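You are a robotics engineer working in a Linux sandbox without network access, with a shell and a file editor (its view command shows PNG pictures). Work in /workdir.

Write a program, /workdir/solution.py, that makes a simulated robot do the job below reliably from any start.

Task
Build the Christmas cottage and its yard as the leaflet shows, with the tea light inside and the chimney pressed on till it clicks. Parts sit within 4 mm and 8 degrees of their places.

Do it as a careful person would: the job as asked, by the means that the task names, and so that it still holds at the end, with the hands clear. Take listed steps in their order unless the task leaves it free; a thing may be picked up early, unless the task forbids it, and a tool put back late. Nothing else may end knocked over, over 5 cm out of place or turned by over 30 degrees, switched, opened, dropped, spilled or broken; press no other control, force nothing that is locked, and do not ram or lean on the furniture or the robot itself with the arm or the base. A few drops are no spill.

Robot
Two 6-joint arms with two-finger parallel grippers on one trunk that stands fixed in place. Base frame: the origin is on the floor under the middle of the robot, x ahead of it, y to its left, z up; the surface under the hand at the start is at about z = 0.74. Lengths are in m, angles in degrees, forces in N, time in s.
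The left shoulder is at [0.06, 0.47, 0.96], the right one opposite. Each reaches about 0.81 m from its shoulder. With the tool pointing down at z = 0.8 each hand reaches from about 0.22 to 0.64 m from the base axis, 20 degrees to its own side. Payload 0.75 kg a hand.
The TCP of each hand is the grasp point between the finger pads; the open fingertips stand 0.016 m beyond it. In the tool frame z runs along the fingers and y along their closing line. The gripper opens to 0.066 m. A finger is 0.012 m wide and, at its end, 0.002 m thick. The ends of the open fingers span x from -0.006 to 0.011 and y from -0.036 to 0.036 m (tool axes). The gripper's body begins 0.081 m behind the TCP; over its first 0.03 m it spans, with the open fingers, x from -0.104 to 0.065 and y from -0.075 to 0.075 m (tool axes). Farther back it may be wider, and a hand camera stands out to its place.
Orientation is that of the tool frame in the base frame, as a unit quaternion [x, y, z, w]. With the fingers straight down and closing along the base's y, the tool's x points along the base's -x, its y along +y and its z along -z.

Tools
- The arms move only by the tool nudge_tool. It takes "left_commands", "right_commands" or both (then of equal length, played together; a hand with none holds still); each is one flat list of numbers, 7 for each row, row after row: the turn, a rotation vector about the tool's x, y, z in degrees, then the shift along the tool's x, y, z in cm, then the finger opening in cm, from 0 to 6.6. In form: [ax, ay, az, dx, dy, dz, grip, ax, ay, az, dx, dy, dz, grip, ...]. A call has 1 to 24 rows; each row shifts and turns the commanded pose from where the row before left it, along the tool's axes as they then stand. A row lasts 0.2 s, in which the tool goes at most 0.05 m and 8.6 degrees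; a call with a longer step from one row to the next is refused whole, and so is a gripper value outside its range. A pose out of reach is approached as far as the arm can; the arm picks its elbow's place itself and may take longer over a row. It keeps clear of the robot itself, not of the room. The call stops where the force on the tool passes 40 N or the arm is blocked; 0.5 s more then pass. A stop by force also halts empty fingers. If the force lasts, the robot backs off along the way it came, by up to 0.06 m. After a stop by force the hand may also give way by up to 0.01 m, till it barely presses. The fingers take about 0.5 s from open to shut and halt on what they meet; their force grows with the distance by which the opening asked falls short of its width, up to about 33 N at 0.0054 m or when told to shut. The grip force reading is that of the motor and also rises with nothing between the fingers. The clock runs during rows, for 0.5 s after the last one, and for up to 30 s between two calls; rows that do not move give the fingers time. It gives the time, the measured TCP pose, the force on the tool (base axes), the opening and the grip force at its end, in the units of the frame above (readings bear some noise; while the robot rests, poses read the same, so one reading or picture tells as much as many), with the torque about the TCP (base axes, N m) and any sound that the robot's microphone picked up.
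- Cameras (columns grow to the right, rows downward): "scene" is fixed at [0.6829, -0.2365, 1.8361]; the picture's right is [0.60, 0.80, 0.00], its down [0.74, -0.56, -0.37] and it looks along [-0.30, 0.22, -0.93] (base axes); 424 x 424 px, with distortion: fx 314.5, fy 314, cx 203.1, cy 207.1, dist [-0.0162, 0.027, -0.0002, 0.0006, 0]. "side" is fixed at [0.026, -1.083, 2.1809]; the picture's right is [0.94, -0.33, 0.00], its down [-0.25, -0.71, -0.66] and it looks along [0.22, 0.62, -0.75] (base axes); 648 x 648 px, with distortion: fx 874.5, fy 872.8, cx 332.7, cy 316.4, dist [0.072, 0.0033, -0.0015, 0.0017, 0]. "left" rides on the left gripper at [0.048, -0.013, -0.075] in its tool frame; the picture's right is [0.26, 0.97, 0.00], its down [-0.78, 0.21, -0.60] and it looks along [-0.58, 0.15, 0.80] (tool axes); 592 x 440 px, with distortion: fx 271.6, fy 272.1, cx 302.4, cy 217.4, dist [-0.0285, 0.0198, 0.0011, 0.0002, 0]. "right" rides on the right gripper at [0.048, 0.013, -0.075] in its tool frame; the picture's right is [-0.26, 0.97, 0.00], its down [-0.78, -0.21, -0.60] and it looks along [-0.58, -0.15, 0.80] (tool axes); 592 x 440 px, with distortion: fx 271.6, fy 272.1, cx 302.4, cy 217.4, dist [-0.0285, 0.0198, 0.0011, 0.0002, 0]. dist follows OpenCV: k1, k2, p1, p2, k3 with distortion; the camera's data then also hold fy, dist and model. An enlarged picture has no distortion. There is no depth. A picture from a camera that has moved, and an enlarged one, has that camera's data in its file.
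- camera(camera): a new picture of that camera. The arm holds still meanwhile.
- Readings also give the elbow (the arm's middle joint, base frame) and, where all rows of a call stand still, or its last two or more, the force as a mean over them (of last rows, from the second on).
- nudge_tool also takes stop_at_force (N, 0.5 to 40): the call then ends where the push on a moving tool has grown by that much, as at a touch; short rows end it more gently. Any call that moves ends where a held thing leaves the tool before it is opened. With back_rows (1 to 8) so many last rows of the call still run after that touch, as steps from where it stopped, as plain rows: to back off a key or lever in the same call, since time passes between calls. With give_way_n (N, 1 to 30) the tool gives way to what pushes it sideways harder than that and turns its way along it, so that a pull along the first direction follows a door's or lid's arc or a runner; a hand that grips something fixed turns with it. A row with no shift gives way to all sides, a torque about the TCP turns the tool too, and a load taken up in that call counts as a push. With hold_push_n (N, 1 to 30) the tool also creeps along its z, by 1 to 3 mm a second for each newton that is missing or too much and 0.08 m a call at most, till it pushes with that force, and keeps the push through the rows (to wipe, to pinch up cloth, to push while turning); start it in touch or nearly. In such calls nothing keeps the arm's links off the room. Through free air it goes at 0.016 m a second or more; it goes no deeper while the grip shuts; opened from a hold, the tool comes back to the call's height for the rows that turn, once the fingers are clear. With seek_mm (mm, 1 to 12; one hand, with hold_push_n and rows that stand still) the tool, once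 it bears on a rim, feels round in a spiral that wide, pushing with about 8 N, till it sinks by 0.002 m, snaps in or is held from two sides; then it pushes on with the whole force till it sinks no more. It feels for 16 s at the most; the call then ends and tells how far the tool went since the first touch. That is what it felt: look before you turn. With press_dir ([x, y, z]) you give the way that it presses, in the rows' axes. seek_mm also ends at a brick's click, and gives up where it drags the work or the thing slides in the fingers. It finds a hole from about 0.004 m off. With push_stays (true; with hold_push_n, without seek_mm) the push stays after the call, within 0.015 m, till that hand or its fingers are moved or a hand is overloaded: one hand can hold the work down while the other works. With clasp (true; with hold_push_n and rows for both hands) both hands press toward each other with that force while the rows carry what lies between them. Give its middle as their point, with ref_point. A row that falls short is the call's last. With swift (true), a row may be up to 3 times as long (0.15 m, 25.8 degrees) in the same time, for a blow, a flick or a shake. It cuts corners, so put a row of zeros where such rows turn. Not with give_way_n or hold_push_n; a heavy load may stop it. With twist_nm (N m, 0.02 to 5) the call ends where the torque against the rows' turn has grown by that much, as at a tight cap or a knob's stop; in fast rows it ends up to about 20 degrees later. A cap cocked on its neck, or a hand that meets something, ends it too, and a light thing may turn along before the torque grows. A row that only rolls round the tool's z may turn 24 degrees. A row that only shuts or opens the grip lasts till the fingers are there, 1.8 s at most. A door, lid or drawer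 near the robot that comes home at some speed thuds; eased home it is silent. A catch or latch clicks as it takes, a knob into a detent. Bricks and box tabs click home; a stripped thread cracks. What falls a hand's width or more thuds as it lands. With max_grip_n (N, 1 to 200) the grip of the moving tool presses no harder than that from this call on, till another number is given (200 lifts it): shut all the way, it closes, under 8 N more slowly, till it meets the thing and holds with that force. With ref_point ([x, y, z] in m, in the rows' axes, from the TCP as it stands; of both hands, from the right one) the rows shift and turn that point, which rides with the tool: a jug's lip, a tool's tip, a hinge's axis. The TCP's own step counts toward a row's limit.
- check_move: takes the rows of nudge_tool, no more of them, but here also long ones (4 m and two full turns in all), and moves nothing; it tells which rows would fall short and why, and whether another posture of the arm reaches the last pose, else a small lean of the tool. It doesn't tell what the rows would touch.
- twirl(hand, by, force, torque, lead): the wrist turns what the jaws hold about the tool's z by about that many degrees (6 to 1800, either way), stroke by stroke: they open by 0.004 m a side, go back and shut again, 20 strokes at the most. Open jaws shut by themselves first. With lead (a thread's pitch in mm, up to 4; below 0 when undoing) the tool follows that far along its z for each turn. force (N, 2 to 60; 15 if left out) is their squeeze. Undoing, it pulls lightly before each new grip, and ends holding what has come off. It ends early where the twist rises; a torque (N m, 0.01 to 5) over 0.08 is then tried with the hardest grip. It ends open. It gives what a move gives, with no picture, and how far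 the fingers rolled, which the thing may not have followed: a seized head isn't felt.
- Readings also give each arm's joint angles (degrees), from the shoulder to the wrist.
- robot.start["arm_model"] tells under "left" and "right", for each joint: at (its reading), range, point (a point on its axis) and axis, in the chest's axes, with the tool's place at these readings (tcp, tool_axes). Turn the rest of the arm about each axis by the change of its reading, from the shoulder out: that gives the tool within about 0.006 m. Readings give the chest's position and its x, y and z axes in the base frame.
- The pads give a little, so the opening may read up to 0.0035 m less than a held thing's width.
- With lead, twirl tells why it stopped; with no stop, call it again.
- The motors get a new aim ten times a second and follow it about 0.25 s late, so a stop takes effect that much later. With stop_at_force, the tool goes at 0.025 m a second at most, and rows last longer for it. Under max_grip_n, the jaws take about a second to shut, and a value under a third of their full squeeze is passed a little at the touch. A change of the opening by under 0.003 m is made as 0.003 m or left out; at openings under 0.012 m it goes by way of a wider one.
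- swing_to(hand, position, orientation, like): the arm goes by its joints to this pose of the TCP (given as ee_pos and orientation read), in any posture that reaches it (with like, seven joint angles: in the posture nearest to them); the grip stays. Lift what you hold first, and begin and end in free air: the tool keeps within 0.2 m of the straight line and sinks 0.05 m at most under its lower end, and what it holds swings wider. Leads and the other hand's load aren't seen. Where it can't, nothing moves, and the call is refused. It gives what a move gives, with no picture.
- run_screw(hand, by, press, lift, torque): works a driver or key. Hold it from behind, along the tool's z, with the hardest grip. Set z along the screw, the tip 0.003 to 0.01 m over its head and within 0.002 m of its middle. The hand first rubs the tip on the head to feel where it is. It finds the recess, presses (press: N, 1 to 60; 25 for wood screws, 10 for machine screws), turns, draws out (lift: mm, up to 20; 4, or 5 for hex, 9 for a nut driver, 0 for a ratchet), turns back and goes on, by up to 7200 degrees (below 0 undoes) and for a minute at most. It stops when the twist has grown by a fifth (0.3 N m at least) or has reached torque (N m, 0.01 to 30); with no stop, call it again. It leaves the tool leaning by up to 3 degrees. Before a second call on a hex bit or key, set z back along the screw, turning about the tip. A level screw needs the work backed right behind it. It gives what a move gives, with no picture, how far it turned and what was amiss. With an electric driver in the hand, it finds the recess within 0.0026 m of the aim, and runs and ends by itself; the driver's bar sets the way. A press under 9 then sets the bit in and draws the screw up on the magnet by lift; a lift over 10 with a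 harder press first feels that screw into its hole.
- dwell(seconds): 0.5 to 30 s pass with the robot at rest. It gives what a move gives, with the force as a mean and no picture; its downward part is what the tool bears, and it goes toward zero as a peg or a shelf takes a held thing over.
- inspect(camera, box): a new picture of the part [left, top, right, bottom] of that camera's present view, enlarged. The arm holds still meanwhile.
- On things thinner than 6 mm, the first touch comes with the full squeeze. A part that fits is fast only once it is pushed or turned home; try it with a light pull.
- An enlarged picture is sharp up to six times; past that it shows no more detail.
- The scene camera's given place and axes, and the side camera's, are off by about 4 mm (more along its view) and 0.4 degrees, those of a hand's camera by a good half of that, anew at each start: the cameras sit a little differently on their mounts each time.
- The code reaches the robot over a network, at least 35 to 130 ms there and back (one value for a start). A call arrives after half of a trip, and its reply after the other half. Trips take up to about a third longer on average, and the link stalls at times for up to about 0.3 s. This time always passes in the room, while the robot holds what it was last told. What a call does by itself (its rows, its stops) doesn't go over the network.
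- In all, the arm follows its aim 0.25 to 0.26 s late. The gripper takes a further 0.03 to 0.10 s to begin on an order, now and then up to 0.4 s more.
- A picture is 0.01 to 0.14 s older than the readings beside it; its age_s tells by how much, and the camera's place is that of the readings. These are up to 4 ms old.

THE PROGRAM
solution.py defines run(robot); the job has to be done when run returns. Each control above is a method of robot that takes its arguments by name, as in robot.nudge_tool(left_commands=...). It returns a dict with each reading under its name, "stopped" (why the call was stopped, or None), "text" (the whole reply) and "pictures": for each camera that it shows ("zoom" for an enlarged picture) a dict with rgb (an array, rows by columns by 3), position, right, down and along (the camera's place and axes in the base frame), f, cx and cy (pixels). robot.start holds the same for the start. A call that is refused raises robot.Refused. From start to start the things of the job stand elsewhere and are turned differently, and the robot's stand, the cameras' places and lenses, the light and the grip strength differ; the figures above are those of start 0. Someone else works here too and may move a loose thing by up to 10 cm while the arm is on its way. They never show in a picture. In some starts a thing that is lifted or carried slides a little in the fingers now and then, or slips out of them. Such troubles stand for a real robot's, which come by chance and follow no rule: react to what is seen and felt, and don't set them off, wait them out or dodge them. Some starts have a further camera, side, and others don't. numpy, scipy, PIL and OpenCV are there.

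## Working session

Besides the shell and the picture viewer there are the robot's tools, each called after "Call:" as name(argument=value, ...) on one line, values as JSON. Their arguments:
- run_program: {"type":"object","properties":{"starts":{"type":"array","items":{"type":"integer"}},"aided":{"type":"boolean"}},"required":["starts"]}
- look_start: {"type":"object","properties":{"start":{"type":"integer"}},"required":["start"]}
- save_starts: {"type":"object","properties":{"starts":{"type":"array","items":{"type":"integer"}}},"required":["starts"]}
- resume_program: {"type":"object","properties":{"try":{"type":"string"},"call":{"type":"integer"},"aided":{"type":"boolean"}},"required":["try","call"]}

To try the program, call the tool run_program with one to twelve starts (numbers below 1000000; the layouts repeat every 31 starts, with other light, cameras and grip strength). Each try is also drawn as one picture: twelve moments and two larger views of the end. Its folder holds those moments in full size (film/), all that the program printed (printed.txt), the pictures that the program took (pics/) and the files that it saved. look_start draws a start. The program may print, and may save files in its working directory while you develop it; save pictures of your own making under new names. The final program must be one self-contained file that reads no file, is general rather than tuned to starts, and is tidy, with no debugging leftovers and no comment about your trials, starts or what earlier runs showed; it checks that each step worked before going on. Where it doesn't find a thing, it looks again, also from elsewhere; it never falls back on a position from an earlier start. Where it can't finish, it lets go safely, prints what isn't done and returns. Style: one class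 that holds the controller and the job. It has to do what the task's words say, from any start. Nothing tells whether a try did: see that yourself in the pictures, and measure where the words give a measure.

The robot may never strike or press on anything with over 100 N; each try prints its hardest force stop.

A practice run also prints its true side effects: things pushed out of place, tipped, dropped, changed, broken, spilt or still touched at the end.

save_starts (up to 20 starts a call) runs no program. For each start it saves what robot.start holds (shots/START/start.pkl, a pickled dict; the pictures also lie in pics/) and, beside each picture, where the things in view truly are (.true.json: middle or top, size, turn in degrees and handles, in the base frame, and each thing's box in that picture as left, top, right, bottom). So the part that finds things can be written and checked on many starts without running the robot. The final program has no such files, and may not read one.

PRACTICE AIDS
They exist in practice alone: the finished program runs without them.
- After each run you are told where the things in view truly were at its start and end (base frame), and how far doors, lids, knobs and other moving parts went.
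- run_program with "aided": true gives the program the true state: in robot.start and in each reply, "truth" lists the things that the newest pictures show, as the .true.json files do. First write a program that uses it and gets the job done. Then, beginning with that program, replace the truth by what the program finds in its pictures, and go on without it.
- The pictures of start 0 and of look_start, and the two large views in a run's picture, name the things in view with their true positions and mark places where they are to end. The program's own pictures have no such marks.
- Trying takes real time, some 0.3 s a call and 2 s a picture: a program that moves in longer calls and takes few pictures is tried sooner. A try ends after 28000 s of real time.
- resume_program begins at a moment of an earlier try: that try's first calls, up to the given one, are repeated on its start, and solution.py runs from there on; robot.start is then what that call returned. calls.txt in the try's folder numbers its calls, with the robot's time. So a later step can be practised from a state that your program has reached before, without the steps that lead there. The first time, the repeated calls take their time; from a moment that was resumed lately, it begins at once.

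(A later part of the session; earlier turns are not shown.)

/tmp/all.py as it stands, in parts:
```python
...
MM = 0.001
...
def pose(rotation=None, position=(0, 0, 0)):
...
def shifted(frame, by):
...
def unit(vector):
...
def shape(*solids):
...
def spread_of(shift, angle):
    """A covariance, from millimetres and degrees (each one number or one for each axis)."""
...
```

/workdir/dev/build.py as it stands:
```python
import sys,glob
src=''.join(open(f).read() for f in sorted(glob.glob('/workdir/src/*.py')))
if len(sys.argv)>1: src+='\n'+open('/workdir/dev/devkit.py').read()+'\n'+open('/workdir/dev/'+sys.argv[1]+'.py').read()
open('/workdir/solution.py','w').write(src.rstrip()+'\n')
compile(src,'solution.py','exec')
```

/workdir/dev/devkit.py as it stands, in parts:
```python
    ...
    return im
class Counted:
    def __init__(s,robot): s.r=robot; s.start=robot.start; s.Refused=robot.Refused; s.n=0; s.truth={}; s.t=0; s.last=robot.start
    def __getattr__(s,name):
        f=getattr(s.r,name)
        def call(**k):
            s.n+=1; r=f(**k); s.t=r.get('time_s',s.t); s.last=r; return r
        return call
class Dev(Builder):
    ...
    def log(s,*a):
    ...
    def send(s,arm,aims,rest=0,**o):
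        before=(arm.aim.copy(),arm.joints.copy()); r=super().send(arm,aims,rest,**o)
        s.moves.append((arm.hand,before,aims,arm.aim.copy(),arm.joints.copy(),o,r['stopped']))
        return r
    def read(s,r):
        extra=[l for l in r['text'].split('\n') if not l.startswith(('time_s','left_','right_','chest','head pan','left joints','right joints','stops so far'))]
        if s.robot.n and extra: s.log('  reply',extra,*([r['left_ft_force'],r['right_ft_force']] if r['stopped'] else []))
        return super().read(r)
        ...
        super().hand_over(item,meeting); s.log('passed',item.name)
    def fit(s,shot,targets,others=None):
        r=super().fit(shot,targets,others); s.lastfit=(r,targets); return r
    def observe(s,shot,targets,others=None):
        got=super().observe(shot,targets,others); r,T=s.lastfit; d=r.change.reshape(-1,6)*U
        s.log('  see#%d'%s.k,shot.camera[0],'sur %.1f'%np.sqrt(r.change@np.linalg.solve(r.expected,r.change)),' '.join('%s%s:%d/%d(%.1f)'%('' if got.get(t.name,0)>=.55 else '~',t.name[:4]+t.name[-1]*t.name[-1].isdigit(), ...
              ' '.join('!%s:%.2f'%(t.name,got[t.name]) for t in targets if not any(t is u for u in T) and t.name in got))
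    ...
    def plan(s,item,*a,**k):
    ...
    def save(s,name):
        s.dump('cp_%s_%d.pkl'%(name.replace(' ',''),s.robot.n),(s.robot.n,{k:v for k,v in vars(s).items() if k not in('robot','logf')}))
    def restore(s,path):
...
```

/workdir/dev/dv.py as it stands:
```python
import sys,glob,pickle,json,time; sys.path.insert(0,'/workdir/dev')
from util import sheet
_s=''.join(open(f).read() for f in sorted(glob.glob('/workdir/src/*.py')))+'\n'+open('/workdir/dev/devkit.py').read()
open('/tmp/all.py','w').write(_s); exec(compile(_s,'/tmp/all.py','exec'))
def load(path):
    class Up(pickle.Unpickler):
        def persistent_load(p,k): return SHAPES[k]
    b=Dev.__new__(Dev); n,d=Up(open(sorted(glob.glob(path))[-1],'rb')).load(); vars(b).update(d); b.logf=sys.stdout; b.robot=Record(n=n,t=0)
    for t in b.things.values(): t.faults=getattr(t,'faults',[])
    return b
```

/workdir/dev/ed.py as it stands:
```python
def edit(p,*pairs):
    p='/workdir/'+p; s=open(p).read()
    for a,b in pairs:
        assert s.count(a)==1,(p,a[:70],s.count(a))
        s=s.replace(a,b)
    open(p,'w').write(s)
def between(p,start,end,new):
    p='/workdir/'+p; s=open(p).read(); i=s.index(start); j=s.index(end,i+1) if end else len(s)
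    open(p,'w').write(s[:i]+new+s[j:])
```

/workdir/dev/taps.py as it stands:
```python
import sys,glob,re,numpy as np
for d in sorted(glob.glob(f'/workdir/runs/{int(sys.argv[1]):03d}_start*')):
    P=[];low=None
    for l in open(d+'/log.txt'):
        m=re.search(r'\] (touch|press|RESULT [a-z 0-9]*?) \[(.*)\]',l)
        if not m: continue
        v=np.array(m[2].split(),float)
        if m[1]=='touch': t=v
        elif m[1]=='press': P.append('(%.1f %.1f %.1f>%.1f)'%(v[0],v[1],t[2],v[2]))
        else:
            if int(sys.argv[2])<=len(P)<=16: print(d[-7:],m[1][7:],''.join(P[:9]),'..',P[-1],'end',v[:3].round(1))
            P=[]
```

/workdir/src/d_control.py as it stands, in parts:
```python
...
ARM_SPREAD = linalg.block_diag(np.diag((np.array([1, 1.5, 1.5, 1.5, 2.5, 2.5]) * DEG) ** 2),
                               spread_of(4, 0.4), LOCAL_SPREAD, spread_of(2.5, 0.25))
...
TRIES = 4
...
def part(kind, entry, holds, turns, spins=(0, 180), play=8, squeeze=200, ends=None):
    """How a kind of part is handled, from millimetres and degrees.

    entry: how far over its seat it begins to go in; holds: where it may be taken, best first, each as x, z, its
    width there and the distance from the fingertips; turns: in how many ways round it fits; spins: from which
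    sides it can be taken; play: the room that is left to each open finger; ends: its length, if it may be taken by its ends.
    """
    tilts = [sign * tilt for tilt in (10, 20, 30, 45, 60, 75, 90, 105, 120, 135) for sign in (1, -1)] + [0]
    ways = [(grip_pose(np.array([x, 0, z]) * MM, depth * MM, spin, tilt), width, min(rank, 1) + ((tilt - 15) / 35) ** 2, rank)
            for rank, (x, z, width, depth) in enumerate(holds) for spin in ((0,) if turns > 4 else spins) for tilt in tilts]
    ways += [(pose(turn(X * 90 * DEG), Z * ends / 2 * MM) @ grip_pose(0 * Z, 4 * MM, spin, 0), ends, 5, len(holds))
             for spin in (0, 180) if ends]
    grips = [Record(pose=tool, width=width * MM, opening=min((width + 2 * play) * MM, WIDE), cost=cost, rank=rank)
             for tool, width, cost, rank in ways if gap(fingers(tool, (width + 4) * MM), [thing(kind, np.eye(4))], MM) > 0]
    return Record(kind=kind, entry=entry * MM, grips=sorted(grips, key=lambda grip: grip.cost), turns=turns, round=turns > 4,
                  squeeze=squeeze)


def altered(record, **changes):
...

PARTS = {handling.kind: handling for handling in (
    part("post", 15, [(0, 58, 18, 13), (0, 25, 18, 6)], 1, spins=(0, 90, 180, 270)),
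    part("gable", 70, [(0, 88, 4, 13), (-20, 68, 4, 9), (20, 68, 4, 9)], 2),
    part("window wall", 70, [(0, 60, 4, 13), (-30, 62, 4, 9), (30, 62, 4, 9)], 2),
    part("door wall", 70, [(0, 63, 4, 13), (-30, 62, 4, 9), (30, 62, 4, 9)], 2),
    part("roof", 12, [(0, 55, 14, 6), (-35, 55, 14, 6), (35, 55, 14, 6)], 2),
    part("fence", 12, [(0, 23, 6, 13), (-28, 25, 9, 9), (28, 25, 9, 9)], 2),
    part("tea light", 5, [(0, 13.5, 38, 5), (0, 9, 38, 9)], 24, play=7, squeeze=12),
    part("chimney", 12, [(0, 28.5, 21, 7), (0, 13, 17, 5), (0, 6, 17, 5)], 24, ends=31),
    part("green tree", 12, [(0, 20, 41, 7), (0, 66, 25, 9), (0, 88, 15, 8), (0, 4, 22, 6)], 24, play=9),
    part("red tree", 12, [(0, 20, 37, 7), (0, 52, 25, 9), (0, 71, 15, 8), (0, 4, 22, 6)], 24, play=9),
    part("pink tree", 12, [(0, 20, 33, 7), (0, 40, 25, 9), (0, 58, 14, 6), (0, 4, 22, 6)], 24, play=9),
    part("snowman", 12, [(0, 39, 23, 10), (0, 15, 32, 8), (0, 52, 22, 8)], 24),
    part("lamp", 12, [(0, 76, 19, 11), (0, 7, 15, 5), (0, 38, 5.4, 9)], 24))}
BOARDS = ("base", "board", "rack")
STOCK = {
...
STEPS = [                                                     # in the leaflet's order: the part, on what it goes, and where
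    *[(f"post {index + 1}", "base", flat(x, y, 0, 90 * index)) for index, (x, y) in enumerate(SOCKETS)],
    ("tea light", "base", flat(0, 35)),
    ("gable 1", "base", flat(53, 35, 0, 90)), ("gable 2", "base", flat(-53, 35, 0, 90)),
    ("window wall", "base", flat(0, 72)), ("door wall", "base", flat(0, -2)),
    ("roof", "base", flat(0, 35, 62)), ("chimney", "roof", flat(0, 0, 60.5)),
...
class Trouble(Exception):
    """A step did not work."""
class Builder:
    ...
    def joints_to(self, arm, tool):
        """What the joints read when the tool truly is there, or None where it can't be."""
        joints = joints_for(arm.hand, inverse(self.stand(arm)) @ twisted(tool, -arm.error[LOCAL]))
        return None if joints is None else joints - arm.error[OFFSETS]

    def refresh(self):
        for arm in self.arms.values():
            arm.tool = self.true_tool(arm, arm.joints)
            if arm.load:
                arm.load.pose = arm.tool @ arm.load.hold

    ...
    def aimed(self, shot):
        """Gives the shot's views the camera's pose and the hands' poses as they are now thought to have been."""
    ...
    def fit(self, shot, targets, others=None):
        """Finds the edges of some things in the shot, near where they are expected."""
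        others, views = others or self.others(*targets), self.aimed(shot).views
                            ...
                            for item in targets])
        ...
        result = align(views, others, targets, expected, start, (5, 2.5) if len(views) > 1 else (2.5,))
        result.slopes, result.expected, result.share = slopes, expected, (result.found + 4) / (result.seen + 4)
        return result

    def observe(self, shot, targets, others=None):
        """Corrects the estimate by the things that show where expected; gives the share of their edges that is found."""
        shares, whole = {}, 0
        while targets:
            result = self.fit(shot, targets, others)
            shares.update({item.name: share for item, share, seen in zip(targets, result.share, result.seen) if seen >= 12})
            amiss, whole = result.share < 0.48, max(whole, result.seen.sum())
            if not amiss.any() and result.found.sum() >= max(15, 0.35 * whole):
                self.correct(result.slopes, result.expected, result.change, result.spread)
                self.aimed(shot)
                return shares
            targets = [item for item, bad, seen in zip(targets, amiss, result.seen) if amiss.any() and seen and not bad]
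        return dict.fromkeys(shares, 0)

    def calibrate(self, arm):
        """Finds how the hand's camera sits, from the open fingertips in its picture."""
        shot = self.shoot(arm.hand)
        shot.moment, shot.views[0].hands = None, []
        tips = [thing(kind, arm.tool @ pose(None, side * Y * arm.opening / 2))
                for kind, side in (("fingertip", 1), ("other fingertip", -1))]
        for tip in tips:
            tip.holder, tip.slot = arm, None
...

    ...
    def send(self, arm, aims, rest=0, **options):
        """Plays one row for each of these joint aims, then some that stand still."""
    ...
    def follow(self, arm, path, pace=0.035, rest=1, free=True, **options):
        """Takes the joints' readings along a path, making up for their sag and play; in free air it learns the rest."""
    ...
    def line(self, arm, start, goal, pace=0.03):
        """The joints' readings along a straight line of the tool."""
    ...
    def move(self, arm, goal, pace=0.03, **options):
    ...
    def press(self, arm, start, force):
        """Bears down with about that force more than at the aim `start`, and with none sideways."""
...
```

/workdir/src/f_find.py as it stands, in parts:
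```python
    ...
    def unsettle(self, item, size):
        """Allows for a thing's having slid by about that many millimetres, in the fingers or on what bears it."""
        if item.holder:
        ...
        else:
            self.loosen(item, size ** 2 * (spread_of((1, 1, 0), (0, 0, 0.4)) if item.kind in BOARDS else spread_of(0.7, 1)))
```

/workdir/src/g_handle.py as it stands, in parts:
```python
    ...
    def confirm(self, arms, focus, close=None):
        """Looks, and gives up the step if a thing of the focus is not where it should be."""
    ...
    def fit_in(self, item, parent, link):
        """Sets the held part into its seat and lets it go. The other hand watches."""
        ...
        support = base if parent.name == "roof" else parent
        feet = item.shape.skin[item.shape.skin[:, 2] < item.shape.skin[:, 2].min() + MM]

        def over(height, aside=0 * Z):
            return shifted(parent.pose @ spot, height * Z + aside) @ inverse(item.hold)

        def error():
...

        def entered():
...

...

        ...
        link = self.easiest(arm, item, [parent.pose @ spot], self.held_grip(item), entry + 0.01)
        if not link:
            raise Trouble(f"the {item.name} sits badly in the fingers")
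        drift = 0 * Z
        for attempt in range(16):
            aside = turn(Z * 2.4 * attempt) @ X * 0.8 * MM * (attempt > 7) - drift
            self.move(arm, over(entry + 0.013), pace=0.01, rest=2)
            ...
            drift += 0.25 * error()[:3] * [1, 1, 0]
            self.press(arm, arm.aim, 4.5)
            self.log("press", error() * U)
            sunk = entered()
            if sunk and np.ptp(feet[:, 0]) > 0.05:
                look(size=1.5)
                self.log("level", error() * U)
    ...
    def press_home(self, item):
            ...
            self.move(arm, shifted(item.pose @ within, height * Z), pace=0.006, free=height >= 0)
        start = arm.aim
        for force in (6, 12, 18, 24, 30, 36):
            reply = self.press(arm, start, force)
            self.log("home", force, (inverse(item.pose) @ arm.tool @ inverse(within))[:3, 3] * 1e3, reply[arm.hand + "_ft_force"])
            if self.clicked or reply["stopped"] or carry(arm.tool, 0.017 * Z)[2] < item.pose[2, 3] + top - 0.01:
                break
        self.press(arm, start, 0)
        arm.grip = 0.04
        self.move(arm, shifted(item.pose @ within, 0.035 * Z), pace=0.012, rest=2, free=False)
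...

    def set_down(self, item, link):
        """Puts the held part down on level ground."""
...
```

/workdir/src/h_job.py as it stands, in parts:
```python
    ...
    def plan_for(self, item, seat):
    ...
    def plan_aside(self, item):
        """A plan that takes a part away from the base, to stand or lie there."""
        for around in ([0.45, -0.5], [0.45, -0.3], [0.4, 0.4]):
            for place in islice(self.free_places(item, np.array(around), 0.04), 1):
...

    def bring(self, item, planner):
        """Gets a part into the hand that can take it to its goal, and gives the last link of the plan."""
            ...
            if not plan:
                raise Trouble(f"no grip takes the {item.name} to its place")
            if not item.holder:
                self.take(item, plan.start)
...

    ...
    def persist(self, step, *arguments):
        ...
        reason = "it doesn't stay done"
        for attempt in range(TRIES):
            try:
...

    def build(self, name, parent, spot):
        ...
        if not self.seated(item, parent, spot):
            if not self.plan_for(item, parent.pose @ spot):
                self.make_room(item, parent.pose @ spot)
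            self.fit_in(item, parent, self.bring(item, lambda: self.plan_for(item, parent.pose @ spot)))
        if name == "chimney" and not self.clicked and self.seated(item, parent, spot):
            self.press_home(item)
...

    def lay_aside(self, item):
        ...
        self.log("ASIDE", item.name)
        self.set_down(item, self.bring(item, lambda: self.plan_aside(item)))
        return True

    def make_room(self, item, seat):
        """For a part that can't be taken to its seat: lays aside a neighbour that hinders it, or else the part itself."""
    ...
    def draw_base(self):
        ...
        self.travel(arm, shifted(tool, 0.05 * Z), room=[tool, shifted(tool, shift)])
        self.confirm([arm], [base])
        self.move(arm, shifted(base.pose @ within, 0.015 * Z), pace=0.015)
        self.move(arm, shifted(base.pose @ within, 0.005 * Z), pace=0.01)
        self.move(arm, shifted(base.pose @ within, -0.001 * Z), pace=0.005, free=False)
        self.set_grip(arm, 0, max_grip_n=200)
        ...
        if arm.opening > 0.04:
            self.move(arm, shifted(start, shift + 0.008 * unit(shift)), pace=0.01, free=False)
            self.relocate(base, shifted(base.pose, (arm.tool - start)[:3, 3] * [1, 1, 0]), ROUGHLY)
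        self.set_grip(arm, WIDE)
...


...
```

```bash
cd /workdir/dev; cat > /tmp/e.py <<'EOF'
import sys; sys.path.insert(0,'/workdir/dev')
from ed import *
between('src/d_control.py','    def observe(self','    def calibrate','''    def observe(self, shot, targets, others=None):
        """Corrects the estimate by the things that show where expected; gives the share of their edges that is found."""
        result, spread = self.fit(shot, targets, others), self.spread.copy()
        if self.fixed and result.overall < 0.75:
            self.doubt()
            wider = self.fit(shot, targets, others)
            result, self.spread = (wider, self.spread) if wider.overall > result.overall + 0.08 else (result, spread)
        shares, whole = {}, result.seen.sum()
        while True:
            shares.update({item.name: share for item, share, seen in zip(targets, result.share, result.seen) if seen >= 12})
            amiss = result.share < 0.48
            if not amiss.any() and result.found.sum() >= max(15, 0.35 * whole):
                self.correct(result.slopes, result.expected, result.change, result.spread)
                self.aimed(shot)
                return shares
            targets = [item for item, bad, seen in zip(targets, amiss, result.seen) if amiss.any() and seen and not bad]
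            if not targets:
                return dict.fromkeys(shares, 0)
            result = self.fit(shot, targets, others)

''')
edit('src/d_control.py',("""        result.slopes, result.expected, result.share = slopes, expected, (result.found + 4) / (result.seen + 4)
        return result
""","""        return altered(result, slopes=slopes, expected=expected, share=(result.found + 4) / (result.seen + 4),
                       overall=(result.found.sum() + 20) / (result.seen.sum() + 20))
"""))
edit('src/f_find.py',("""else spread_of(0.7, 1)))
""","""else spread_of(0.7, 1)))

    def doubt(self):
        \"\"\"Allows for the boards' having been nudged, and for the arms' being less well known than was thought.\"\"\"
        for name in BOARDS:
            self.unsettle(self.things[name], 3)
        for arm in self.arms.values():
            self.spread[arm.slot, arm.slot] += 0.02 * ARM_SPREAD
"""))
edit('src/h_job.py',("""                for arm in self.arms.values():
                    self.spread[arm.slot, arm.slot] += 0.01 * attempt * ARM_SPREAD
""","""                self.doubt()
"""),("        for attempt in range(TRIES):","        for _ in range(TRIES):"),
("""and gives the last link of the plan.\"\"\"""","""and gives the last link of the plan, if there is one.\"\"\""""),
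("""                raise Trouble(f"no grip takes the {item.name} to its place")
""","""                return None
"""),
("""            if not self.plan_for(item, parent.pose @ spot):
                self.make_room(item, parent.pose @ spot)
            self.fit_in(item, parent, self.bring(item, lambda: self.plan_for(item, parent.pose @ spot)))
""","""            link = self.bring(item, lambda: self.plan_for(item, parent.pose @ spot))
            if link:
                self.fit_in(item, parent, link)
            else:
                self.make_room(item, parent.pose @ spot)
"""),
("""        self.set_down(item, self.bring(item, lambda: self.plan_aside(item)))
        return True
""","""        link = self.bring(item, lambda: self.plan_aside(item))
        if not link:
            raise Trouble(f"no grip gets hold of the {item.name}")
        self.set_down(item, link)
        return True
"""),
("""        for around in ([0.45, -0.5], [0.45, -0.3], [0.4, 0.4]):""","""        for around in ([0.45, -0.5], [0.45, -0.3], [0.4, 0.4], [0.3, -0.3], [0.3, 0.3]):"""),
("""            self.move(arm, shifted(start, shift + 0.008 * unit(shift)), pace=0.01, free=False)
""","""            low = shifted(start, -0.003 * Z)
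            self.follow(arm, self.line(arm, low, shifted(low, shift + 0.008 * unit(shift)), 0.01), 0.012, free=False)
"""),
("""        self.confirm([arm], [base])
        return False

""","""        self.confirm([arm], [base])
        return False
"""))
edit('src/g_handle.py',("""            self.press(arm, arm.aim, 4.5)
            self.log("press", error() * U)
            sunk = entered()
            if sunk and np.ptp(feet[:, 0]) > 0.05:
""","""            start = arm.aim
            for force in (4.5,) if wide else (4.5, 10):
                if force < 5 or not entered():
                    self.press(arm, start, force)
                    self.log("press", error() * U, force)
            sunk = entered()
            if sunk and wide:
"""),
("""item.shape.skin[:, 2].min() + MM]

""","""item.shape.skin[:, 2].min() + MM]
        wide = np.ptp(feet[:, 0]) > 0.05

"""),
("for attempt in range(16):","for attempt in range(12):"),("(attempt > 7)","(attempt > 5)"),
("""        if not link:
            raise Trouble(f"the {item.name} sits badly""","""        if not link:
            raise Trouble(f"the {item.name} sits badly"""))
edit('dev/devkit.py',("""            s.n+=1; r=f(**k)""","""            s.n+=1
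            if s.n>CAP: raise RuntimeError('call cap')
            r=f(**k)"""),("class Counted:","CAP=1450\nclass Counted:"),
("""        before=(arm.aim.copy(),arm.joints.copy()); r=super().send(arm,aims,rest,**o)
        s.moves.append((arm.hand,before,aims,arm.aim.copy(),arm.joints.copy(),o,r['stopped']))
        return r
""","""        before=(arm.aim.copy(),arm.joints.copy()); r=super().send(arm,aims,rest,**o)
        s.moves.append((arm.hand,before,aims,arm.aim.copy(),arm.joints.copy(),o,r['stopped'],s.robot.n))
        return r
    def doubt(s):
        s.log('  doubt'); super().doubt()
"""),
("""    def fit(s,shot,targets,others=None):
        r=super().fit(shot,targets,others); s.lastfit=(r,targets); return r
""","""    def fit(s,shot,targets,others=None):
        r=super().fit(shot,targets,others); s.lastfit=(r,targets); s.fits=getattr(s,'fits',[])[-5:]+[(r,targets)]; return r
    def correct(s,slopes,expected,change,left):
        s.lastfit=next(f for f in s.fits if f[0].slopes is slopes); super().correct(slopes,expected,change,left)
"""),
("if k not in('robot','logf')","if k not in('robot','logf','fits')"))
EOF
python /tmp/e.py; cat > t28.py <<'EOF'
# plans every step from the state after the drag, seating each part in thought
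from dv import *
for f in sys.argv[1:]:
    b=load(f); b.log=lambda *a:None; out=[]; t=time.time()
    for n,p,s in STEPS:
        it=b.things[n]; seat=b.things[p].pose@s
        if it.pose[2,3]<0: out.append(n+':lost'); continue
        pl=b.plan_for(it,seat)
        out.append('%s:%s'%(n[:4]+n[-1]*n[-1].isdigit(),'%.0f%s r%d>%d'%(pl.cost,'S' if pl.stopover else 'H' if pl.meeting else '',pl.start.grip.rank,pl.end.grip.rank) if pl else 'NONE')) if not pl or pl.cost>4 or 'tree' in n else 0
        it.pose=seat; it.done=True; it.parent=b.things[p]
    print(f.split('/')[2],(b.things['base'].pose[:2,3]*1e3).round(),' '.join(out),'%.0fs'%(time.time()-t),flush=True)
EOF
export OMP_NUM_THREADS=1 OPENBLAS_NUM_THREADS=1; ls ../runs/02[35]*/cp_drag* | xargs -P2 -n1 timeout 550 python t28.py 2>&1 | cut -c1-260
```

```text
023_start4 [404.  43.] chim:7H r2>0 gree:2 r2>2 pink:1 r0>0 red :7H r0>2 22s
023_start1 [373.  53.] tea light:lost chimney:lost gree:6H r0>2 pink:6H r3>2 red :1 r2>2 fenc1:7H r1>2 24s
023_start5 [380.  38.] tea :7H r1>0 gree:7H r2>0 pink:4 r2>2 red :1 r0>0 fenc1:7H r2>1 30s
023_start8 [380.  81.] tea :6H r0>0 chim:NONE gree:4 r2>2 pink:8H r2>0 red :4 r0>0 fenc1:7H r2>1 fenc2:7H r2>1 32s
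023_start9 [395.  40.] tea :7S r0>0 gree:8H r0>2 pink:9S r0>0 red :1 r0>0 lamp:9H r2>0 fenc1:7H r2>1 fenc2:5 r2>2 37s
025_start0 [371.  41.] chim:7 r0>0 gree:1 r2>2 pink:0 r0>0 red :7H r0>2 snow:16S r0>0 fenc2:7H r2>1 43s
025_start10 [380.  43.] tea :8H r1>0 chim:7 r0>0 gree:1 r2>2 pink:5 r0>0 red :7H r0>2 25s
025_start12 [413.  71.] tea :8S r0>0 chim:7H r2>0 gree:7H r2>0 pink:6H r3>2 red :9H r3>2 fenc1:7H r2>1 45s
025_start14 [375.  38.] chim:11H r3>1 gree:3 r1>1 pink:10H r3>2 red :7H r0>2 snow:19S r2>2 fenc2:7H r2>1 48s
025_start2 [373.  40.] chim:7H r2>0 gree:6H r2>0 pink:8S r0>0 red :1 r0>0 fenc1:7H r2>1 45s
025_start3 [402.  39.] chim:4 r0>0 gree:2 r2>2 pink:6H r3>0 red :1 r0>0 lamp:9H r2>0 fenc1:7H r2>1 fenc2:7H r2>1 29s
025_start6 [403.  21.] gree:1 r2>2 pink:1 r0>0 red :8H r0>2 21s
025_start7 [373.  42.] chim:11H r3>1 gree:6H r2>0 pink:9S r0>0 red :1 r0>0 fenc1:7H r2>1 39s
```

```bash
cd /workdir/dev; cat > /tmp/e.py <<'EOF'
import sys; sys.path.insert(0,'/workdir/dev')
from ed import *
between('src/d_control.py','PARTS = {handling','BOARDS = ', '''PARTS = {handling.kind: handling for handling in (
    part("post", 15, [(0, 58, 18, 13, 0), (0, 25, 18, 6, 1)], 1, spins=(0, 90, 180, 270)),
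    part("gable", 70, [(0, 88, 4, 13, 0), (-20, 68, 4, 9, 1), (20, 68, 4, 9, 1)], 2),
    part("window wall", 70, [(0, 60, 4, 13, 0), (-30, 62, 4, 9, 1), (30, 62, 4, 9, 1)], 2),
    part("door wall", 70, [(0, 63, 4, 13, 0), (-30, 62, 4, 9, 1), (30, 62, 4, 9, 1)], 2),
    part("roof", 12, [(0, 55, 14, 6, 0), (-35, 55, 14, 6, 1), (35, 55, 14, 6, 1)], 2),
    part("fence", 12, [(0, 23, 6, 13, 0), (-28, 25, 9, 9, 1), (28, 25, 9, 9, 1)], 2),
    part("tea light", 5, [(0, 13.5, 38, 5, 0), (0, 9, 38, 9, 1)], 24, play=7, squeeze=12),
    part("chimney", 12, [(0, 28.5, 21, 7, 0), (0, 13, 17, 5, 1), (0, 6, 17, 5, 1)], 24, ends=31),
    part("green tree", 12, [(0, 20, 41, 7, 0), (0, 64, 25, 9, 0.5), (0, 88, 15, 8, 2.5), (0, 4, 22, 6, 2)], 24, play=9),
    part("red tree", 12, [(0, 20, 37, 7, 0), (0, 52, 25, 9, 1), (0, 71, 15, 8, 2.5), (0, 4, 22, 6, 2)], 24, play=9),
    part("pink tree", 12, [(0, 20, 33, 7, 0), (0, 40, 25, 9, 2), (0, 58, 14, 6, 3), (0, 4, 22, 6, 2)], 24, play=9),
    part("snowman", 12, [(0, 39, 23, 10, 0), (0, 15, 32, 8, 1), (0, 52, 22, 8, 1)], 24),
    part("lamp", 12, [(0, 76, 19, 11, 0), (0, 7, 15, 5, 1), (0, 38, 5.4, 9, 1)], 24))}
''')
edit('src/d_control.py',("""holds: where it may be taken, best first, each as x, z, its
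    width there and the distance from the fingertips; turns""","""holds: where it may be taken, each as x, z, its width there,
    the distance from the fingertips and a cost; turns"""),
 ("width, min(rank, 1) + ((tilt","width, cost + ((tilt"),("for rank, (x, z, width, depth) in","for rank, (x, z, width, depth, cost) in"))
EOF
python /tmp/e.py; export OMP_NUM_THREADS=1 OPENBLAS_NUM_THREADS=1; ls ../runs/02[35]*/cp_drag* | xargs -P2 -n1 timeout 550 python t28.py 2>&1 | cut -c1-260
```

```text
023_start4 [404.  43.] chim:7H r2>0 gree:1 r1>1 pink:1 r0>0 red :8H r0>2 21s
023_start1 [373.  53.] tea light:lost chimney:lost gree:6H r0>1 pink:7H r3>0 red :1 r1>1 fenc1:7H r1>2 22s
023_start5 [380.  38.] tea :7H r1>0 gree:6H r0>1 pink:6 r2>2 red :1 r0>0 fenc1:7H r2>1 30s
023_start8 [380.  81.] tea :6H r0>0 chim:NONE gree:4 r1>1 pink:8H r2>0 red :4 r0>0 fenc1:7H r2>1 fenc2:7H r2>1 31s
023_start9 [395.  40.] tea :7S r0>0 gree:10H r0>2 pink:9S r0>0 red :1 r0>0 lamp:9H r2>0 fenc1:7H r2>1 fenc2:5 r2>2 30s
025_start0 [371.  41.] chim:7 r0>0 gree:1 r1>1 pink:0 r0>0 red :8H r2>0 snow:16S r0>0 fenc2:7H r2>1 42s
025_start10 [380.  43.] tea :8H r1>0 chim:7 r0>0 gree:1 r1>1 pink:5 r0>0 red :9H r0>2 27s
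025_start12 [413.  71.] tea :8S r0>0 chim:7H r2>0 gree:7H r2>0 pink:7H r3>0 red :11H r3>2 fenc1:7H r2>1 42s
025_start14 [375.  38.] chim:11H r3>1 gree:3 r1>1 pink:12H r3>2 red :8H r2>0 snow:19S r2>2 fenc2:7H r2>1 58s
025_start2 [373.  40.] chim:7H r2>0 gree:6H r2>0 pink:8S r0>0 red :1 r0>0 fenc1:7H r2>1 39s
025_start3 [402.  39.] chim:4 r0>0 gree:3 r2>2 pink:6H r3>0 red :1 r0>0 lamp:9H r2>0 fenc1:7H r2>1 fenc2:7H r2>1 28s
025_start6 [403.  21.] gree:1 r1>1 pink:1 r0>0 red :9H r2>0 20s
025_start7 [373.  42.] chim:11H r3>1 gree:6H r2>0 pink:9S r0>0 red :1 r0>0 fenc1:7H r2>1 38s
```

```bash
cd /workdir; rm -rf runs/02[0-6]*/pics; python dev/build.py exp15 && python -m pyflakes solution.py 2>&1 | head; wc -l solution.py
```

```text
python3.13: No module named pyflakes
2146 solution.py
```

Call:
run_program(starts=[0,3,7,10,11,13,14,15], aided=true)

```text
start 0: the program ran to its end; ended at 1446 s after 880 calls; force stops 0; side effects: none; picture: runs/027_start0/film.png
truly, at the start (base frame, m): snowy yard base middle [0.517, 0.042, 0.752], turned 83.0 degrees; grooved corner post middle [0.345, 0.439, 0.785], turned -78.0 degrees; grooved corner post middle [0.359, 0.375, 0.785], turned -78.0 degrees; grooved corner post middle [0.372, 0.31, 0.785], turned -78.0 degrees; grooved corner post middle [0.386, 0.246, 0.785], turned -78.0 degrees; door wall middle [0.411, 0.417, 0.793], turned -78.0 degrees; window wall middle [0.438, 0.29, 0.793], turned -78.0 degrees; gable wall middle [0.466, 0.449, 0.812], turned -78.0 degrees; gable wall middle [0.539, 0.465, 0.812], turned -78.0 degrees; battery tea light middle [0.337, -0.191, 0.776], turned 23.0 degrees; cottage roof middle [0.572, 0.305, 0.794], turned 96.0 degrees; picket fence middle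 [0.353, -0.359, 0.77], turned -94.0 degrees; picket fence middle [0.408, -0.362, 0.77], turned -94.0 degrees; green brush tree middle [0.564, -0.208, 0.804], turned -94.0 degrees; pink brush tree middle [0.621, -0.221, 0.78], turned 84.0 degrees; red brush tree middle [0.328, -0.433, 0.788], turned 95.0 degrees
truly, at the end (base frame, m): snowy yard base middle [0.377, 0.045, 0.752], turned 84.0 degrees; grooved corner post middle [0.3, 0.0, 0.787], turned -6.0 degrees; grooved corner post middle [0.311, 0.105, 0.787], turned -96.0 degrees; grooved corner post middle [0.385, 0.097, 0.787], turned 174.0 degrees; grooved corner post middle [0.374, -0.008, 0.787], turned 85.0 degrees; door wall middle [0.38, 0.045, 0.795], turned -96.0 degrees; window wall middle [0.306, 0.053, 0.795], turned 84.0 degrees; gable wall middle [0.348, 0.101, 0.814], turned -6.0 degrees; gable wall middle [0.337, -0.005, 0.814], turned 174.0 degrees; battery tea light middle [0.343, 0.049, 0.778], turned -157.0 degrees; cottage roof middle [0.343, 0.049, 0.859], turned -96.0 degrees; picket fence middle [0.469, 0.093, 0.772], turned -96.0 degrees; picket fence middle [0.457, -0.021, 0.772], turned -96.0 degrees; green brush tree middle [0.305, -0.051, 0.806], turned 58.0 degrees; pink brush tree middle [0.387, -0.057, 0.788], turned -128.0 degrees; red brush tree middle [0.333, 0.153, 0.796], turned 34.0 degrees

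start 3: the program ran to its end; ended at 1499 s after 948 calls; force stops 0; side effects: none; picture: runs/027_start3/film.png
truly, at the start (base frame, m): snowy yard base middle [0.431, 0.007, 0.752], turned -174.0 degrees; grooved corner post middle [0.369, 0.397, 0.785], turned -86.0 degrees; grooved corner post middle [0.374, 0.331, 0.785], turned -86.0 degrees; grooved corner post middle [0.379, 0.266, 0.785], turned -86.0 degrees; grooved corner post middle [0.384, 0.2, 0.785], turned -86.0 degrees; door wall middle [0.431, 0.367, 0.793], turned -86.0 degrees; window wall middle [0.441, 0.237, 0.793], turned -86.0 degrees; gable wall middle [0.49, 0.391, 0.812], turned -86.0 degrees; gable wall middle [0.564, 0.397, 0.812], turned -86.0 degrees; battery tea light middle [0.311, -0.218, 0.765], turned 53.0 degrees; cottage roof middle [0.559, 0.243, 0.794], turned 148.0 degrees; picket fence middle [0.365, -0.365, 0.77], turned -90.0 degrees; picket fence middle [0.42, -0.365, 0.77], turned -90.0 degrees; green brush tree middle [0.565, -0.2, 0.804], turned -90.0 degrees; pink brush tree middle [0.7, -0.335, 0.753], turned 89.0 degrees; red brush tree middle [0.577, -0.437, 0.788], turned -56.0 degrees
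truly, at the end (base frame, m): snowy yard base middle [0.415, 0.041, 0.752], turned -176.0 degrees; grooved corner post middle [0.474, -0.027, 0.788], turned 94.0 degrees; grooved corner post middle [0.368, -0.035, 0.787], turned 4.0 degrees; grooved corner post middle [0.362, 0.039, 0.787], turned -85.0 degrees; grooved corner post middle [0.468, 0.047, 0.788], turned -175.0 degrees; door wall middle [0.414, 0.042, 0.795], turned 4.0 degrees; window wall middle [0.42, -0.031, 0.795], turned -176.0 degrees; gable wall middle [0.365, 0.001, 0.814], turned -85.0 degrees; gable wall middle [0.472, 0.01, 0.814], turned 95.0 degrees; battery tea light middle [0.418, 0.006, 0.778], turned -142.0 degrees; cottage roof middle [0.417, 0.005, 0.859], turned -176.0 degrees; picket fence middle [0.351, 0.122, 0.772], turned 5.0 degrees; picket fence middle [0.466, 0.132, 0.772], turned -176.0 degrees; green brush tree middle [0.523, -0.012, 0.806], turned -117.0 degrees; pink brush tree middle [0.513, 0.069, 0.788], turned 62.0 degrees; red brush tree middle [0.317, -0.022, 0.796], turned -123.0 degrees

start 7: the program ran to its end; ended at 2145 s after 1311 calls; force stops 0; side effects: none; picture: runs/027_start7/film.png
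truly, at the start (base frame, m): snowy yard base middle [0.52, 0.02, 0.752], turned -95.0 degrees; grooved corner post middle [0.371, 0.464, 0.785], turned -98.0 degrees; grooved corner post middle [0.362, 0.398, 0.785], turned -98.0 degrees; grooved corner post middle [0.353, 0.333, 0.785], turned -98.0 degrees; grooved corner post middle [0.344, 0.268, 0.785], turned -98.0 degrees; door wall middle [0.426, 0.421, 0.793], turned -98.0 degrees; window wall middle [0.408, 0.292, 0.793], turned -98.0 degrees; gable wall middle [0.488, 0.433, 0.812], turned -98.0 degrees; gable wall middle [0.563, 0.422, 0.812], turned -98.0 degrees; battery tea light middle [0.357, -0.242, 0.776], turned 57.0 degrees; cottage roof middle [0.568, 0.266, 0.794], turned -17.0 degrees; picket fence middle [0.337, -0.365, 0.77], turned -96.0 degrees; picket fence middle [0.392, -0.37, 0.77], turned -96.0 degrees; green brush tree middle [0.612, -0.201, 0.798], turned -121.0 degrees; pink brush tree middle [0.544, -0.305, 0.786], turned -96.0 degrees; red brush tree middle [0.536, -0.389, 0.794], turned -96.0 degrees
truly, at the end (base frame, m): snowy yard base middle [0.373, 0.044, 0.752], turned -93.0 degrees; grooved corner post middle [0.447, 0.094, 0.787], turned 177.0 degrees; grooved corner post middle [0.442, -0.012, 0.787], turned 88.0 degrees; grooved corner post middle [0.368, -0.009, 0.787], turned -3.0 degrees; grooved corner post middle [0.373, 0.097, 0.787], turned -92.0 degrees; door wall middle [0.371, 0.043, 0.795], turned -93.0 degrees; window wall middle [0.445, 0.04, 0.795], turned 87.0 degrees; gable wall middle [0.406, -0.011, 0.814], turned 177.0 degrees; gable wall middle [0.411, 0.095, 0.814], turned 177.0 degrees; battery tea light middle [0.408, 0.043, 0.778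], turned 13.0 degrees; cottage roof middle [0.408, 0.042, 0.859], turned -93.0 degrees; picket fence middle [0.284, -0.009, 0.772], turned 87.0 degrees; picket fence middle [0.29, 0.106, 0.772], turned -93.0 degrees; green brush tree middle [0.439, 0.144, 0.806], turned -17.0 degrees; pink brush tree middle [0.358, 0.145, 0.788], turned -105.0 degrees; red brush tree middle [0.423, -0.061, 0.796], turned -106.0 degrees

start 10: the program ran to its end; ended at 1598 s after 982 calls; force stops 0; side effects: none; picture: runs/027_start10/film.png
truly, at the start (base frame, m): snowy yard base middle [0.457, -0.024, 0.752], turned -1.0 degrees; grooved corner post middle [0.356, 0.45, 0.785], turned -93.0 degrees; grooved corner post middle [0.353, 0.384, 0.785], turned -93.0 degrees; grooved corner post middle [0.349, 0.318, 0.785], turned -93.0 degrees; grooved corner post middle [0.346, 0.252, 0.785], turned -93.0 degrees; door wall middle [0.415, 0.411, 0.793], turned -93.0 degrees; window wall middle [0.407, 0.282, 0.793], turned -93.0 degrees; gable wall middle [0.475, 0.428, 0.812], turned -93.0 degrees; gable wall middle [0.55, 0.424, 0.812], turned -93.0 degrees; battery tea light middle [0.634, -0.295, 0.759], turned -93.0 degrees; cottage roof middle [0.536, 0.268, 0.794], turned -137.0 degrees; picket fence middle [0.354, -0.361, 0.77], turned -91.0 degrees; picket fence middle [0.409, -0.362, 0.77], turned -91.0 degrees; green brush tree middle [0.612, -0.2, 0.798], turned 145.0 degrees; pink brush tree middle [0.496, -0.513, 0.753], turned 177.0 degrees; red brush tree middle [0.554, -0.368, 0.794], turned -91.0 degrees
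truly, at the end (base frame, m): snowy yard base middle [0.384, 0.046, 0.752], turned -1.0 degrees; grooved corner post middle [0.332, 0.118, 0.788], turned -91.0 degrees; grooved corner post middle [0.438, 0.118, 0.788], turned 179.0 degrees; grooved corner post middle [0.437, 0.044, 0.787], turned 90.0 degrees; grooved corner post middle [0.331, 0.045, 0.788], turned 0.0 degrees; door wall middle [0.385, 0.044, 0.795], turned 179.0 degrees; window wall middle [0.385, 0.118, 0.795], turned -1.0 degrees; gable wall middle [0.438, 0.08, 0.814], turned 89.0 degrees; gable wall middle [0.331, 0.081, 0.814], turned -91.0 degrees; battery tea light middle [0.384, 0.081, 0.778], turned -46.0 degrees; cottage roof middle [0.382, 0.08, 0.859], turned 179.0 degrees; picket fence middle [0.442, -0.041, 0.772], turned -1.0 degrees; picket fence middle [0.326, -0.039, 0.772], turned 180.0 degrees; green brush tree middle [0.282, 0.109, 0.806], turned 102.0 degrees; pink brush tree middle [0.284, 0.027, 0.788], turned 80.0 degrees; red brush tree middle [0.488, 0.1, 0.796], turned -149.0 degrees

start 11: the program ran to its end; ended at 1452 s after 849 calls; force stops 0; side effects: none; picture: runs/027_start11/film.png
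truly, at the start (base frame, m): snowy yard base middle [0.485, 0.11, 0.752], turned 83.0 degrees; grooved corner post middle [0.415, 0.522, 0.785], turned -88.0 degrees; grooved corner post middle [0.417, 0.456, 0.785], turned -88.0 degrees; grooved corner post middle [0.419, 0.39, 0.785], turned -88.0 degrees; grooved corner post middle [0.421, 0.324, 0.785], turned -88.0 degrees; door wall middle [0.476, 0.488, 0.793], turned -88.0 degrees; window wall middle [0.48, 0.358, 0.793], turned -88.0 degrees; gable wall middle [0.536, 0.51, 0.812], turned -88.0 degrees; gable wall middle [0.611, 0.512, 0.812], turned -88.0 degrees; battery tea light middle [0.596, -0.133, 0.776], turned -166.0 degrees; cottage roof middle [0.578, 0.353, 0.794], turned 71.0 degrees; picket fence middle [0.405, -0.259, 0.77], turned -94.0 degrees; picket fence middle [0.46, -0.262, 0.77], turned -94.0 degrees; green brush tree middle [0.668, -0.193, 0.798], turned -16.0 degrees; pink brush tree middle [0.541, -0.419, 0.753], turned -13.0 degrees; red brush tree middle [0.604, -0.277, 0.794], turned -94.0 degrees
truly, at the end (base frame, m): snowy yard base middle [0.419, 0.105, 0.752], turned 84.0 degrees; grooved corner post middle [0.342, 0.06, 0.787], turned -6.0 degrees; grooved corner post middle [0.353, 0.165, 0.787], turned -96.0 degrees; grooved corner post middle [0.426, 0.157, 0.787], turned 174.0 degrees; grooved corner post middle [0.415, 0.052, 0.787], turned 84.0 degrees; door wall middle [0.421, 0.105, 0.795], turned 84.0 degrees; window wall middle [0.348, 0.113, 0.795], turned -96.0 degrees; gable wall middle [0.389, 0.161, 0.814], turned 174.0 degrees; gable wall middle [0.378, 0.056, 0.814], turned 174.0 degrees; battery tea light middle [0.384, 0.109, 0.778], turned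 176.0 degrees; cottage roof middle [0.383, 0.107, 0.859], turned 84.0 degrees; picket fence middle [0.511, 0.153, 0.772], turned -96.0 degrees; picket fence middle [0.499, 0.038, 0.772], turned -96.0 degrees; green brush tree middle [0.347, 0.009, 0.806], turned 77.0 degrees; pink brush tree middle [0.428, 0.003, 0.788], turned -90.0 degrees; red brush tree middle [0.375, 0.213, 0.796], turned -126.0 degrees

start 13: the program ran to its end; ended at 1474 s after 918 calls; force stops 0; side effects: none; picture: runs/027_start13/film.png
truly, at the start (base frame, m): snowy yard base middle [0.468, 0.043, 0.752], turned -79.0 degrees; grooved corner post middle [0.37, 0.456, 0.785], turned -91.0 degrees; grooved corner post middle [0.368, 0.39, 0.785], turned -91.0 degrees; grooved corner post middle [0.367, 0.324, 0.785], turned -91.0 degrees; grooved corner post middle [0.365, 0.258, 0.785], turned -91.0 degrees; door wall middle [0.429, 0.42, 0.793], turned -91.0 degrees; window wall middle [0.426, 0.29, 0.793], turned -91.0 degrees; gable wall middle [0.489, 0.438, 0.812], turned -91.0 degrees; gable wall middle [0.564, 0.436, 0.812], turned -91.0 degrees; battery tea light middle [0.543, -0.254, 0.776], turned -171.0 degrees; cottage roof middle [0.557, 0.296, 0.794], turned 2.0 degrees; picket fence middle [0.359, -0.354, 0.77], turned -91.0 degrees; picket fence middle [0.414, -0.355, 0.77], turned -91.0 degrees; green brush tree middle [0.562, -0.194, 0.804], turned -91.0 degrees; pink brush tree middle [0.621, -0.263, 0.78], turned -171.0 degrees; red brush tree middle [0.459, -0.429, 0.788], turned -14.0 degrees
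truly, at the end (base frame, m): snowy yard base middle [0.374, 0.037, 0.752], turned -79.0 degrees; grooved corner post middle [0.434, 0.103, 0.787], turned -169.0 degrees; grooved corner post middle [0.455, -0.001, 0.787], turned 100.0 degrees; grooved corner post middle [0.382, -0.015, 0.787], turned 11.0 degrees; grooved corner post middle [0.362, 0.089, 0.787], turned -79.0 degrees; door wall middle [0.372, 0.037, 0.795], turned 101.0 degrees; window wall middle [0.445, 0.052, 0.795], turned 101.0 degrees; gable wall middle [0.417, -0.008, 0.814], turned -169.0 degrees; gable wall middle [0.397, 0.095, 0.814], turned 11.0 degrees; battery tea light middle [0.408, 0.044, 0.778], turned 100.0 degrees; cottage roof middle [0.407, 0.043, 0.859], turned -79.0 degrees; picket fence middle [0.301, -0.036, 0.772], turned 101.0 degrees; picket fence middle [0.278, 0.077, 0.772], turned 101.0 degrees; green brush tree middle [0.415, 0.15, 0.806], turned -103.0 degrees; pink brush tree middle [0.335, 0.131, 0.788], turned 126.0 degrees; red brush tree middle [0.447, -0.054, 0.796], turned 4.0 degrees

start 14: the program ran to its end; ended at 1527 s after 834 calls; force stops 0; side effects: none; picture: runs/027_start14/film.png
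truly, at the start (base frame, m): snowy yard base middle [0.461, 0.028, 0.752], turned 87.0 degrees; grooved corner post middle [0.341, 0.414, 0.785], turned -90.0 degrees; grooved corner post middle [0.341, 0.348, 0.785], turned -90.0 degrees; grooved corner post middle [0.341, 0.282, 0.785], turned -90.0 degrees; grooved corner post middle [0.342, 0.216, 0.785], turned -90.0 degrees; door wall middle [0.401, 0.379, 0.793], turned -90.0 degrees; window wall middle [0.402, 0.249, 0.793], turned -90.0 degrees; gable wall middle [0.461, 0.399, 0.812], turned -90.0 degrees; gable wall middle [0.536, 0.4, 0.812], turned -90.0 degrees; battery tea light middle [0.308, -0.264, 0.765], turned -43.0 degrees; cottage roof middle [0.512, 0.263, 0.794], turned -90.0 degrees; picket fence middle [0.357, -0.351, 0.77], turned -94.0 degrees; picket fence middle [0.412, -0.355, 0.77], turned -94.0 degrees; green brush tree middle [0.526, -0.108, 0.782], turned -109.0 degrees; pink brush tree middle [0.688, -0.32, 0.753], turned -91.0 degrees; red brush tree middle [0.593, -0.438, 0.788], turned 12.0 degrees
truly, at the end (base frame, m): snowy yard base middle [0.37, 0.039, 0.752], turned 86.0 degrees; grooved corner post middle [0.295, -0.009, 0.787], turned -4.0 degrees; grooved corner post middle [0.303, 0.097, 0.787], turned -94.0 degrees; grooved corner post middle [0.376, 0.092, 0.787], turned 176.0 degrees; grooved corner post middle [0.368, -0.014, 0.787], turned 86.0 degrees; door wall middle [0.372, 0.039, 0.795], turned -94.0 degrees; window wall middle [0.299, 0.044, 0.795], turned 86.0 degrees; gable wall middle [0.34, 0.095, 0.814], turned -4.0 degrees; gable wall middle [0.331, -0.012, 0.814], turned 176.0 degrees; battery tea light middle [0.335, 0.042, 0.778], turned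 164.0 degrees; cottage roof middle [0.336, 0.043, 0.859], turned 85.0 degrees; picket fence middle [0.461, 0.09, 0.772], turned -94.0 degrees; picket fence middle [0.452, -0.025, 0.772], turned 86.0 degrees; green brush tree middle [0.461, -0.124, 0.754], turned -102.0 degrees; pink brush tree middle [0.383, -0.063, 0.788], turned 44.0 degrees; red brush tree middle [0.323, 0.145, 0.796], turned -11.0 degrees

start 15: the program ran to its end; ended at 1485 s after 836 calls; force stops 0; side effects: none; picture: runs/027_start15/film.png
truly, at the start (base frame, m): snowy yard base middle [0.49, 0.115, 0.752], turned -90.0 degrees; grooved corner post middle [0.371, 0.558, 0.785], turned -103.0 degrees; grooved corner post middle [0.356, 0.494, 0.785], turned -103.0 degrees; grooved corner post middle [0.341, 0.43, 0.785], turned -103.0 degrees; grooved corner post middle [0.326, 0.365, 0.785], turned -103.0 degrees; door wall middle [0.422, 0.511, 0.793], turned -103.0 degrees; window wall middle [0.392, 0.384, 0.793], turned -103.0 degrees; gable wall middle [0.485, 0.517, 0.812], turned -103.0 degrees; gable wall middle [0.558, 0.5, 0.812], turned -103.0 degrees; battery tea light middle [0.361, -0.112, 0.776], turned 124.0 degrees; cottage roof middle [0.551, 0.38, 0.785], turned 77.0 degrees; picket fence middle [0.358, -0.244, 0.77], turned -93.0 degrees; picket fence middle [0.413, -0.247, 0.77], turned -93.0 degrees; green brush tree middle [0.623, -0.151, 0.798], turned 31.0 degrees; pink brush tree middle [0.562, -0.174, 0.786], turned -93.0 degrees; red brush tree middle [0.559, -0.326, 0.788], turned 152.0 degrees
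truly, at the end (base frame, m): snowy yard base middle [0.369, 0.117, 0.752], turned -90.0 degrees; grooved corner post middle [0.442, 0.169, 0.787], turned 180.0 degrees; grooved corner post middle [0.441, 0.063, 0.787], turned 90.0 degrees; grooved corner post middle [0.367, 0.064, 0.787], turned 0.0 degrees; grooved corner post middle [0.368, 0.17, 0.787], turned -90.0 degrees; door wall middle [0.368, 0.116, 0.795], turned 90.0 degrees; window wall middle [0.441, 0.116, 0.795], turned -90.0 degrees; gable wall middle [0.403, 0.064, 0.814], turned 0.0 degrees; gable wall middle [0.404, 0.17, 0.814], turned 0.0 degrees; battery tea light middle [0.403, 0.117, 0.778], turned -15.0 degrees; cottage roof middle [0.404, 0.116, 0.859], turned -90.0 degrees; picket fence middle [0.283, 0.059, 0.772], turned 90.0 degrees; picket fence middle [0.284, 0.175, 0.772], turned -91.0 degrees; green brush tree middle [0.432, 0.219, 0.806], turned 28.0 degrees; pink brush tree middle [0.35, 0.217, 0.788], turned 140.0 degrees; red brush tree middle [0.424, 0.014, 0.796], turned 97.0 degrees
```

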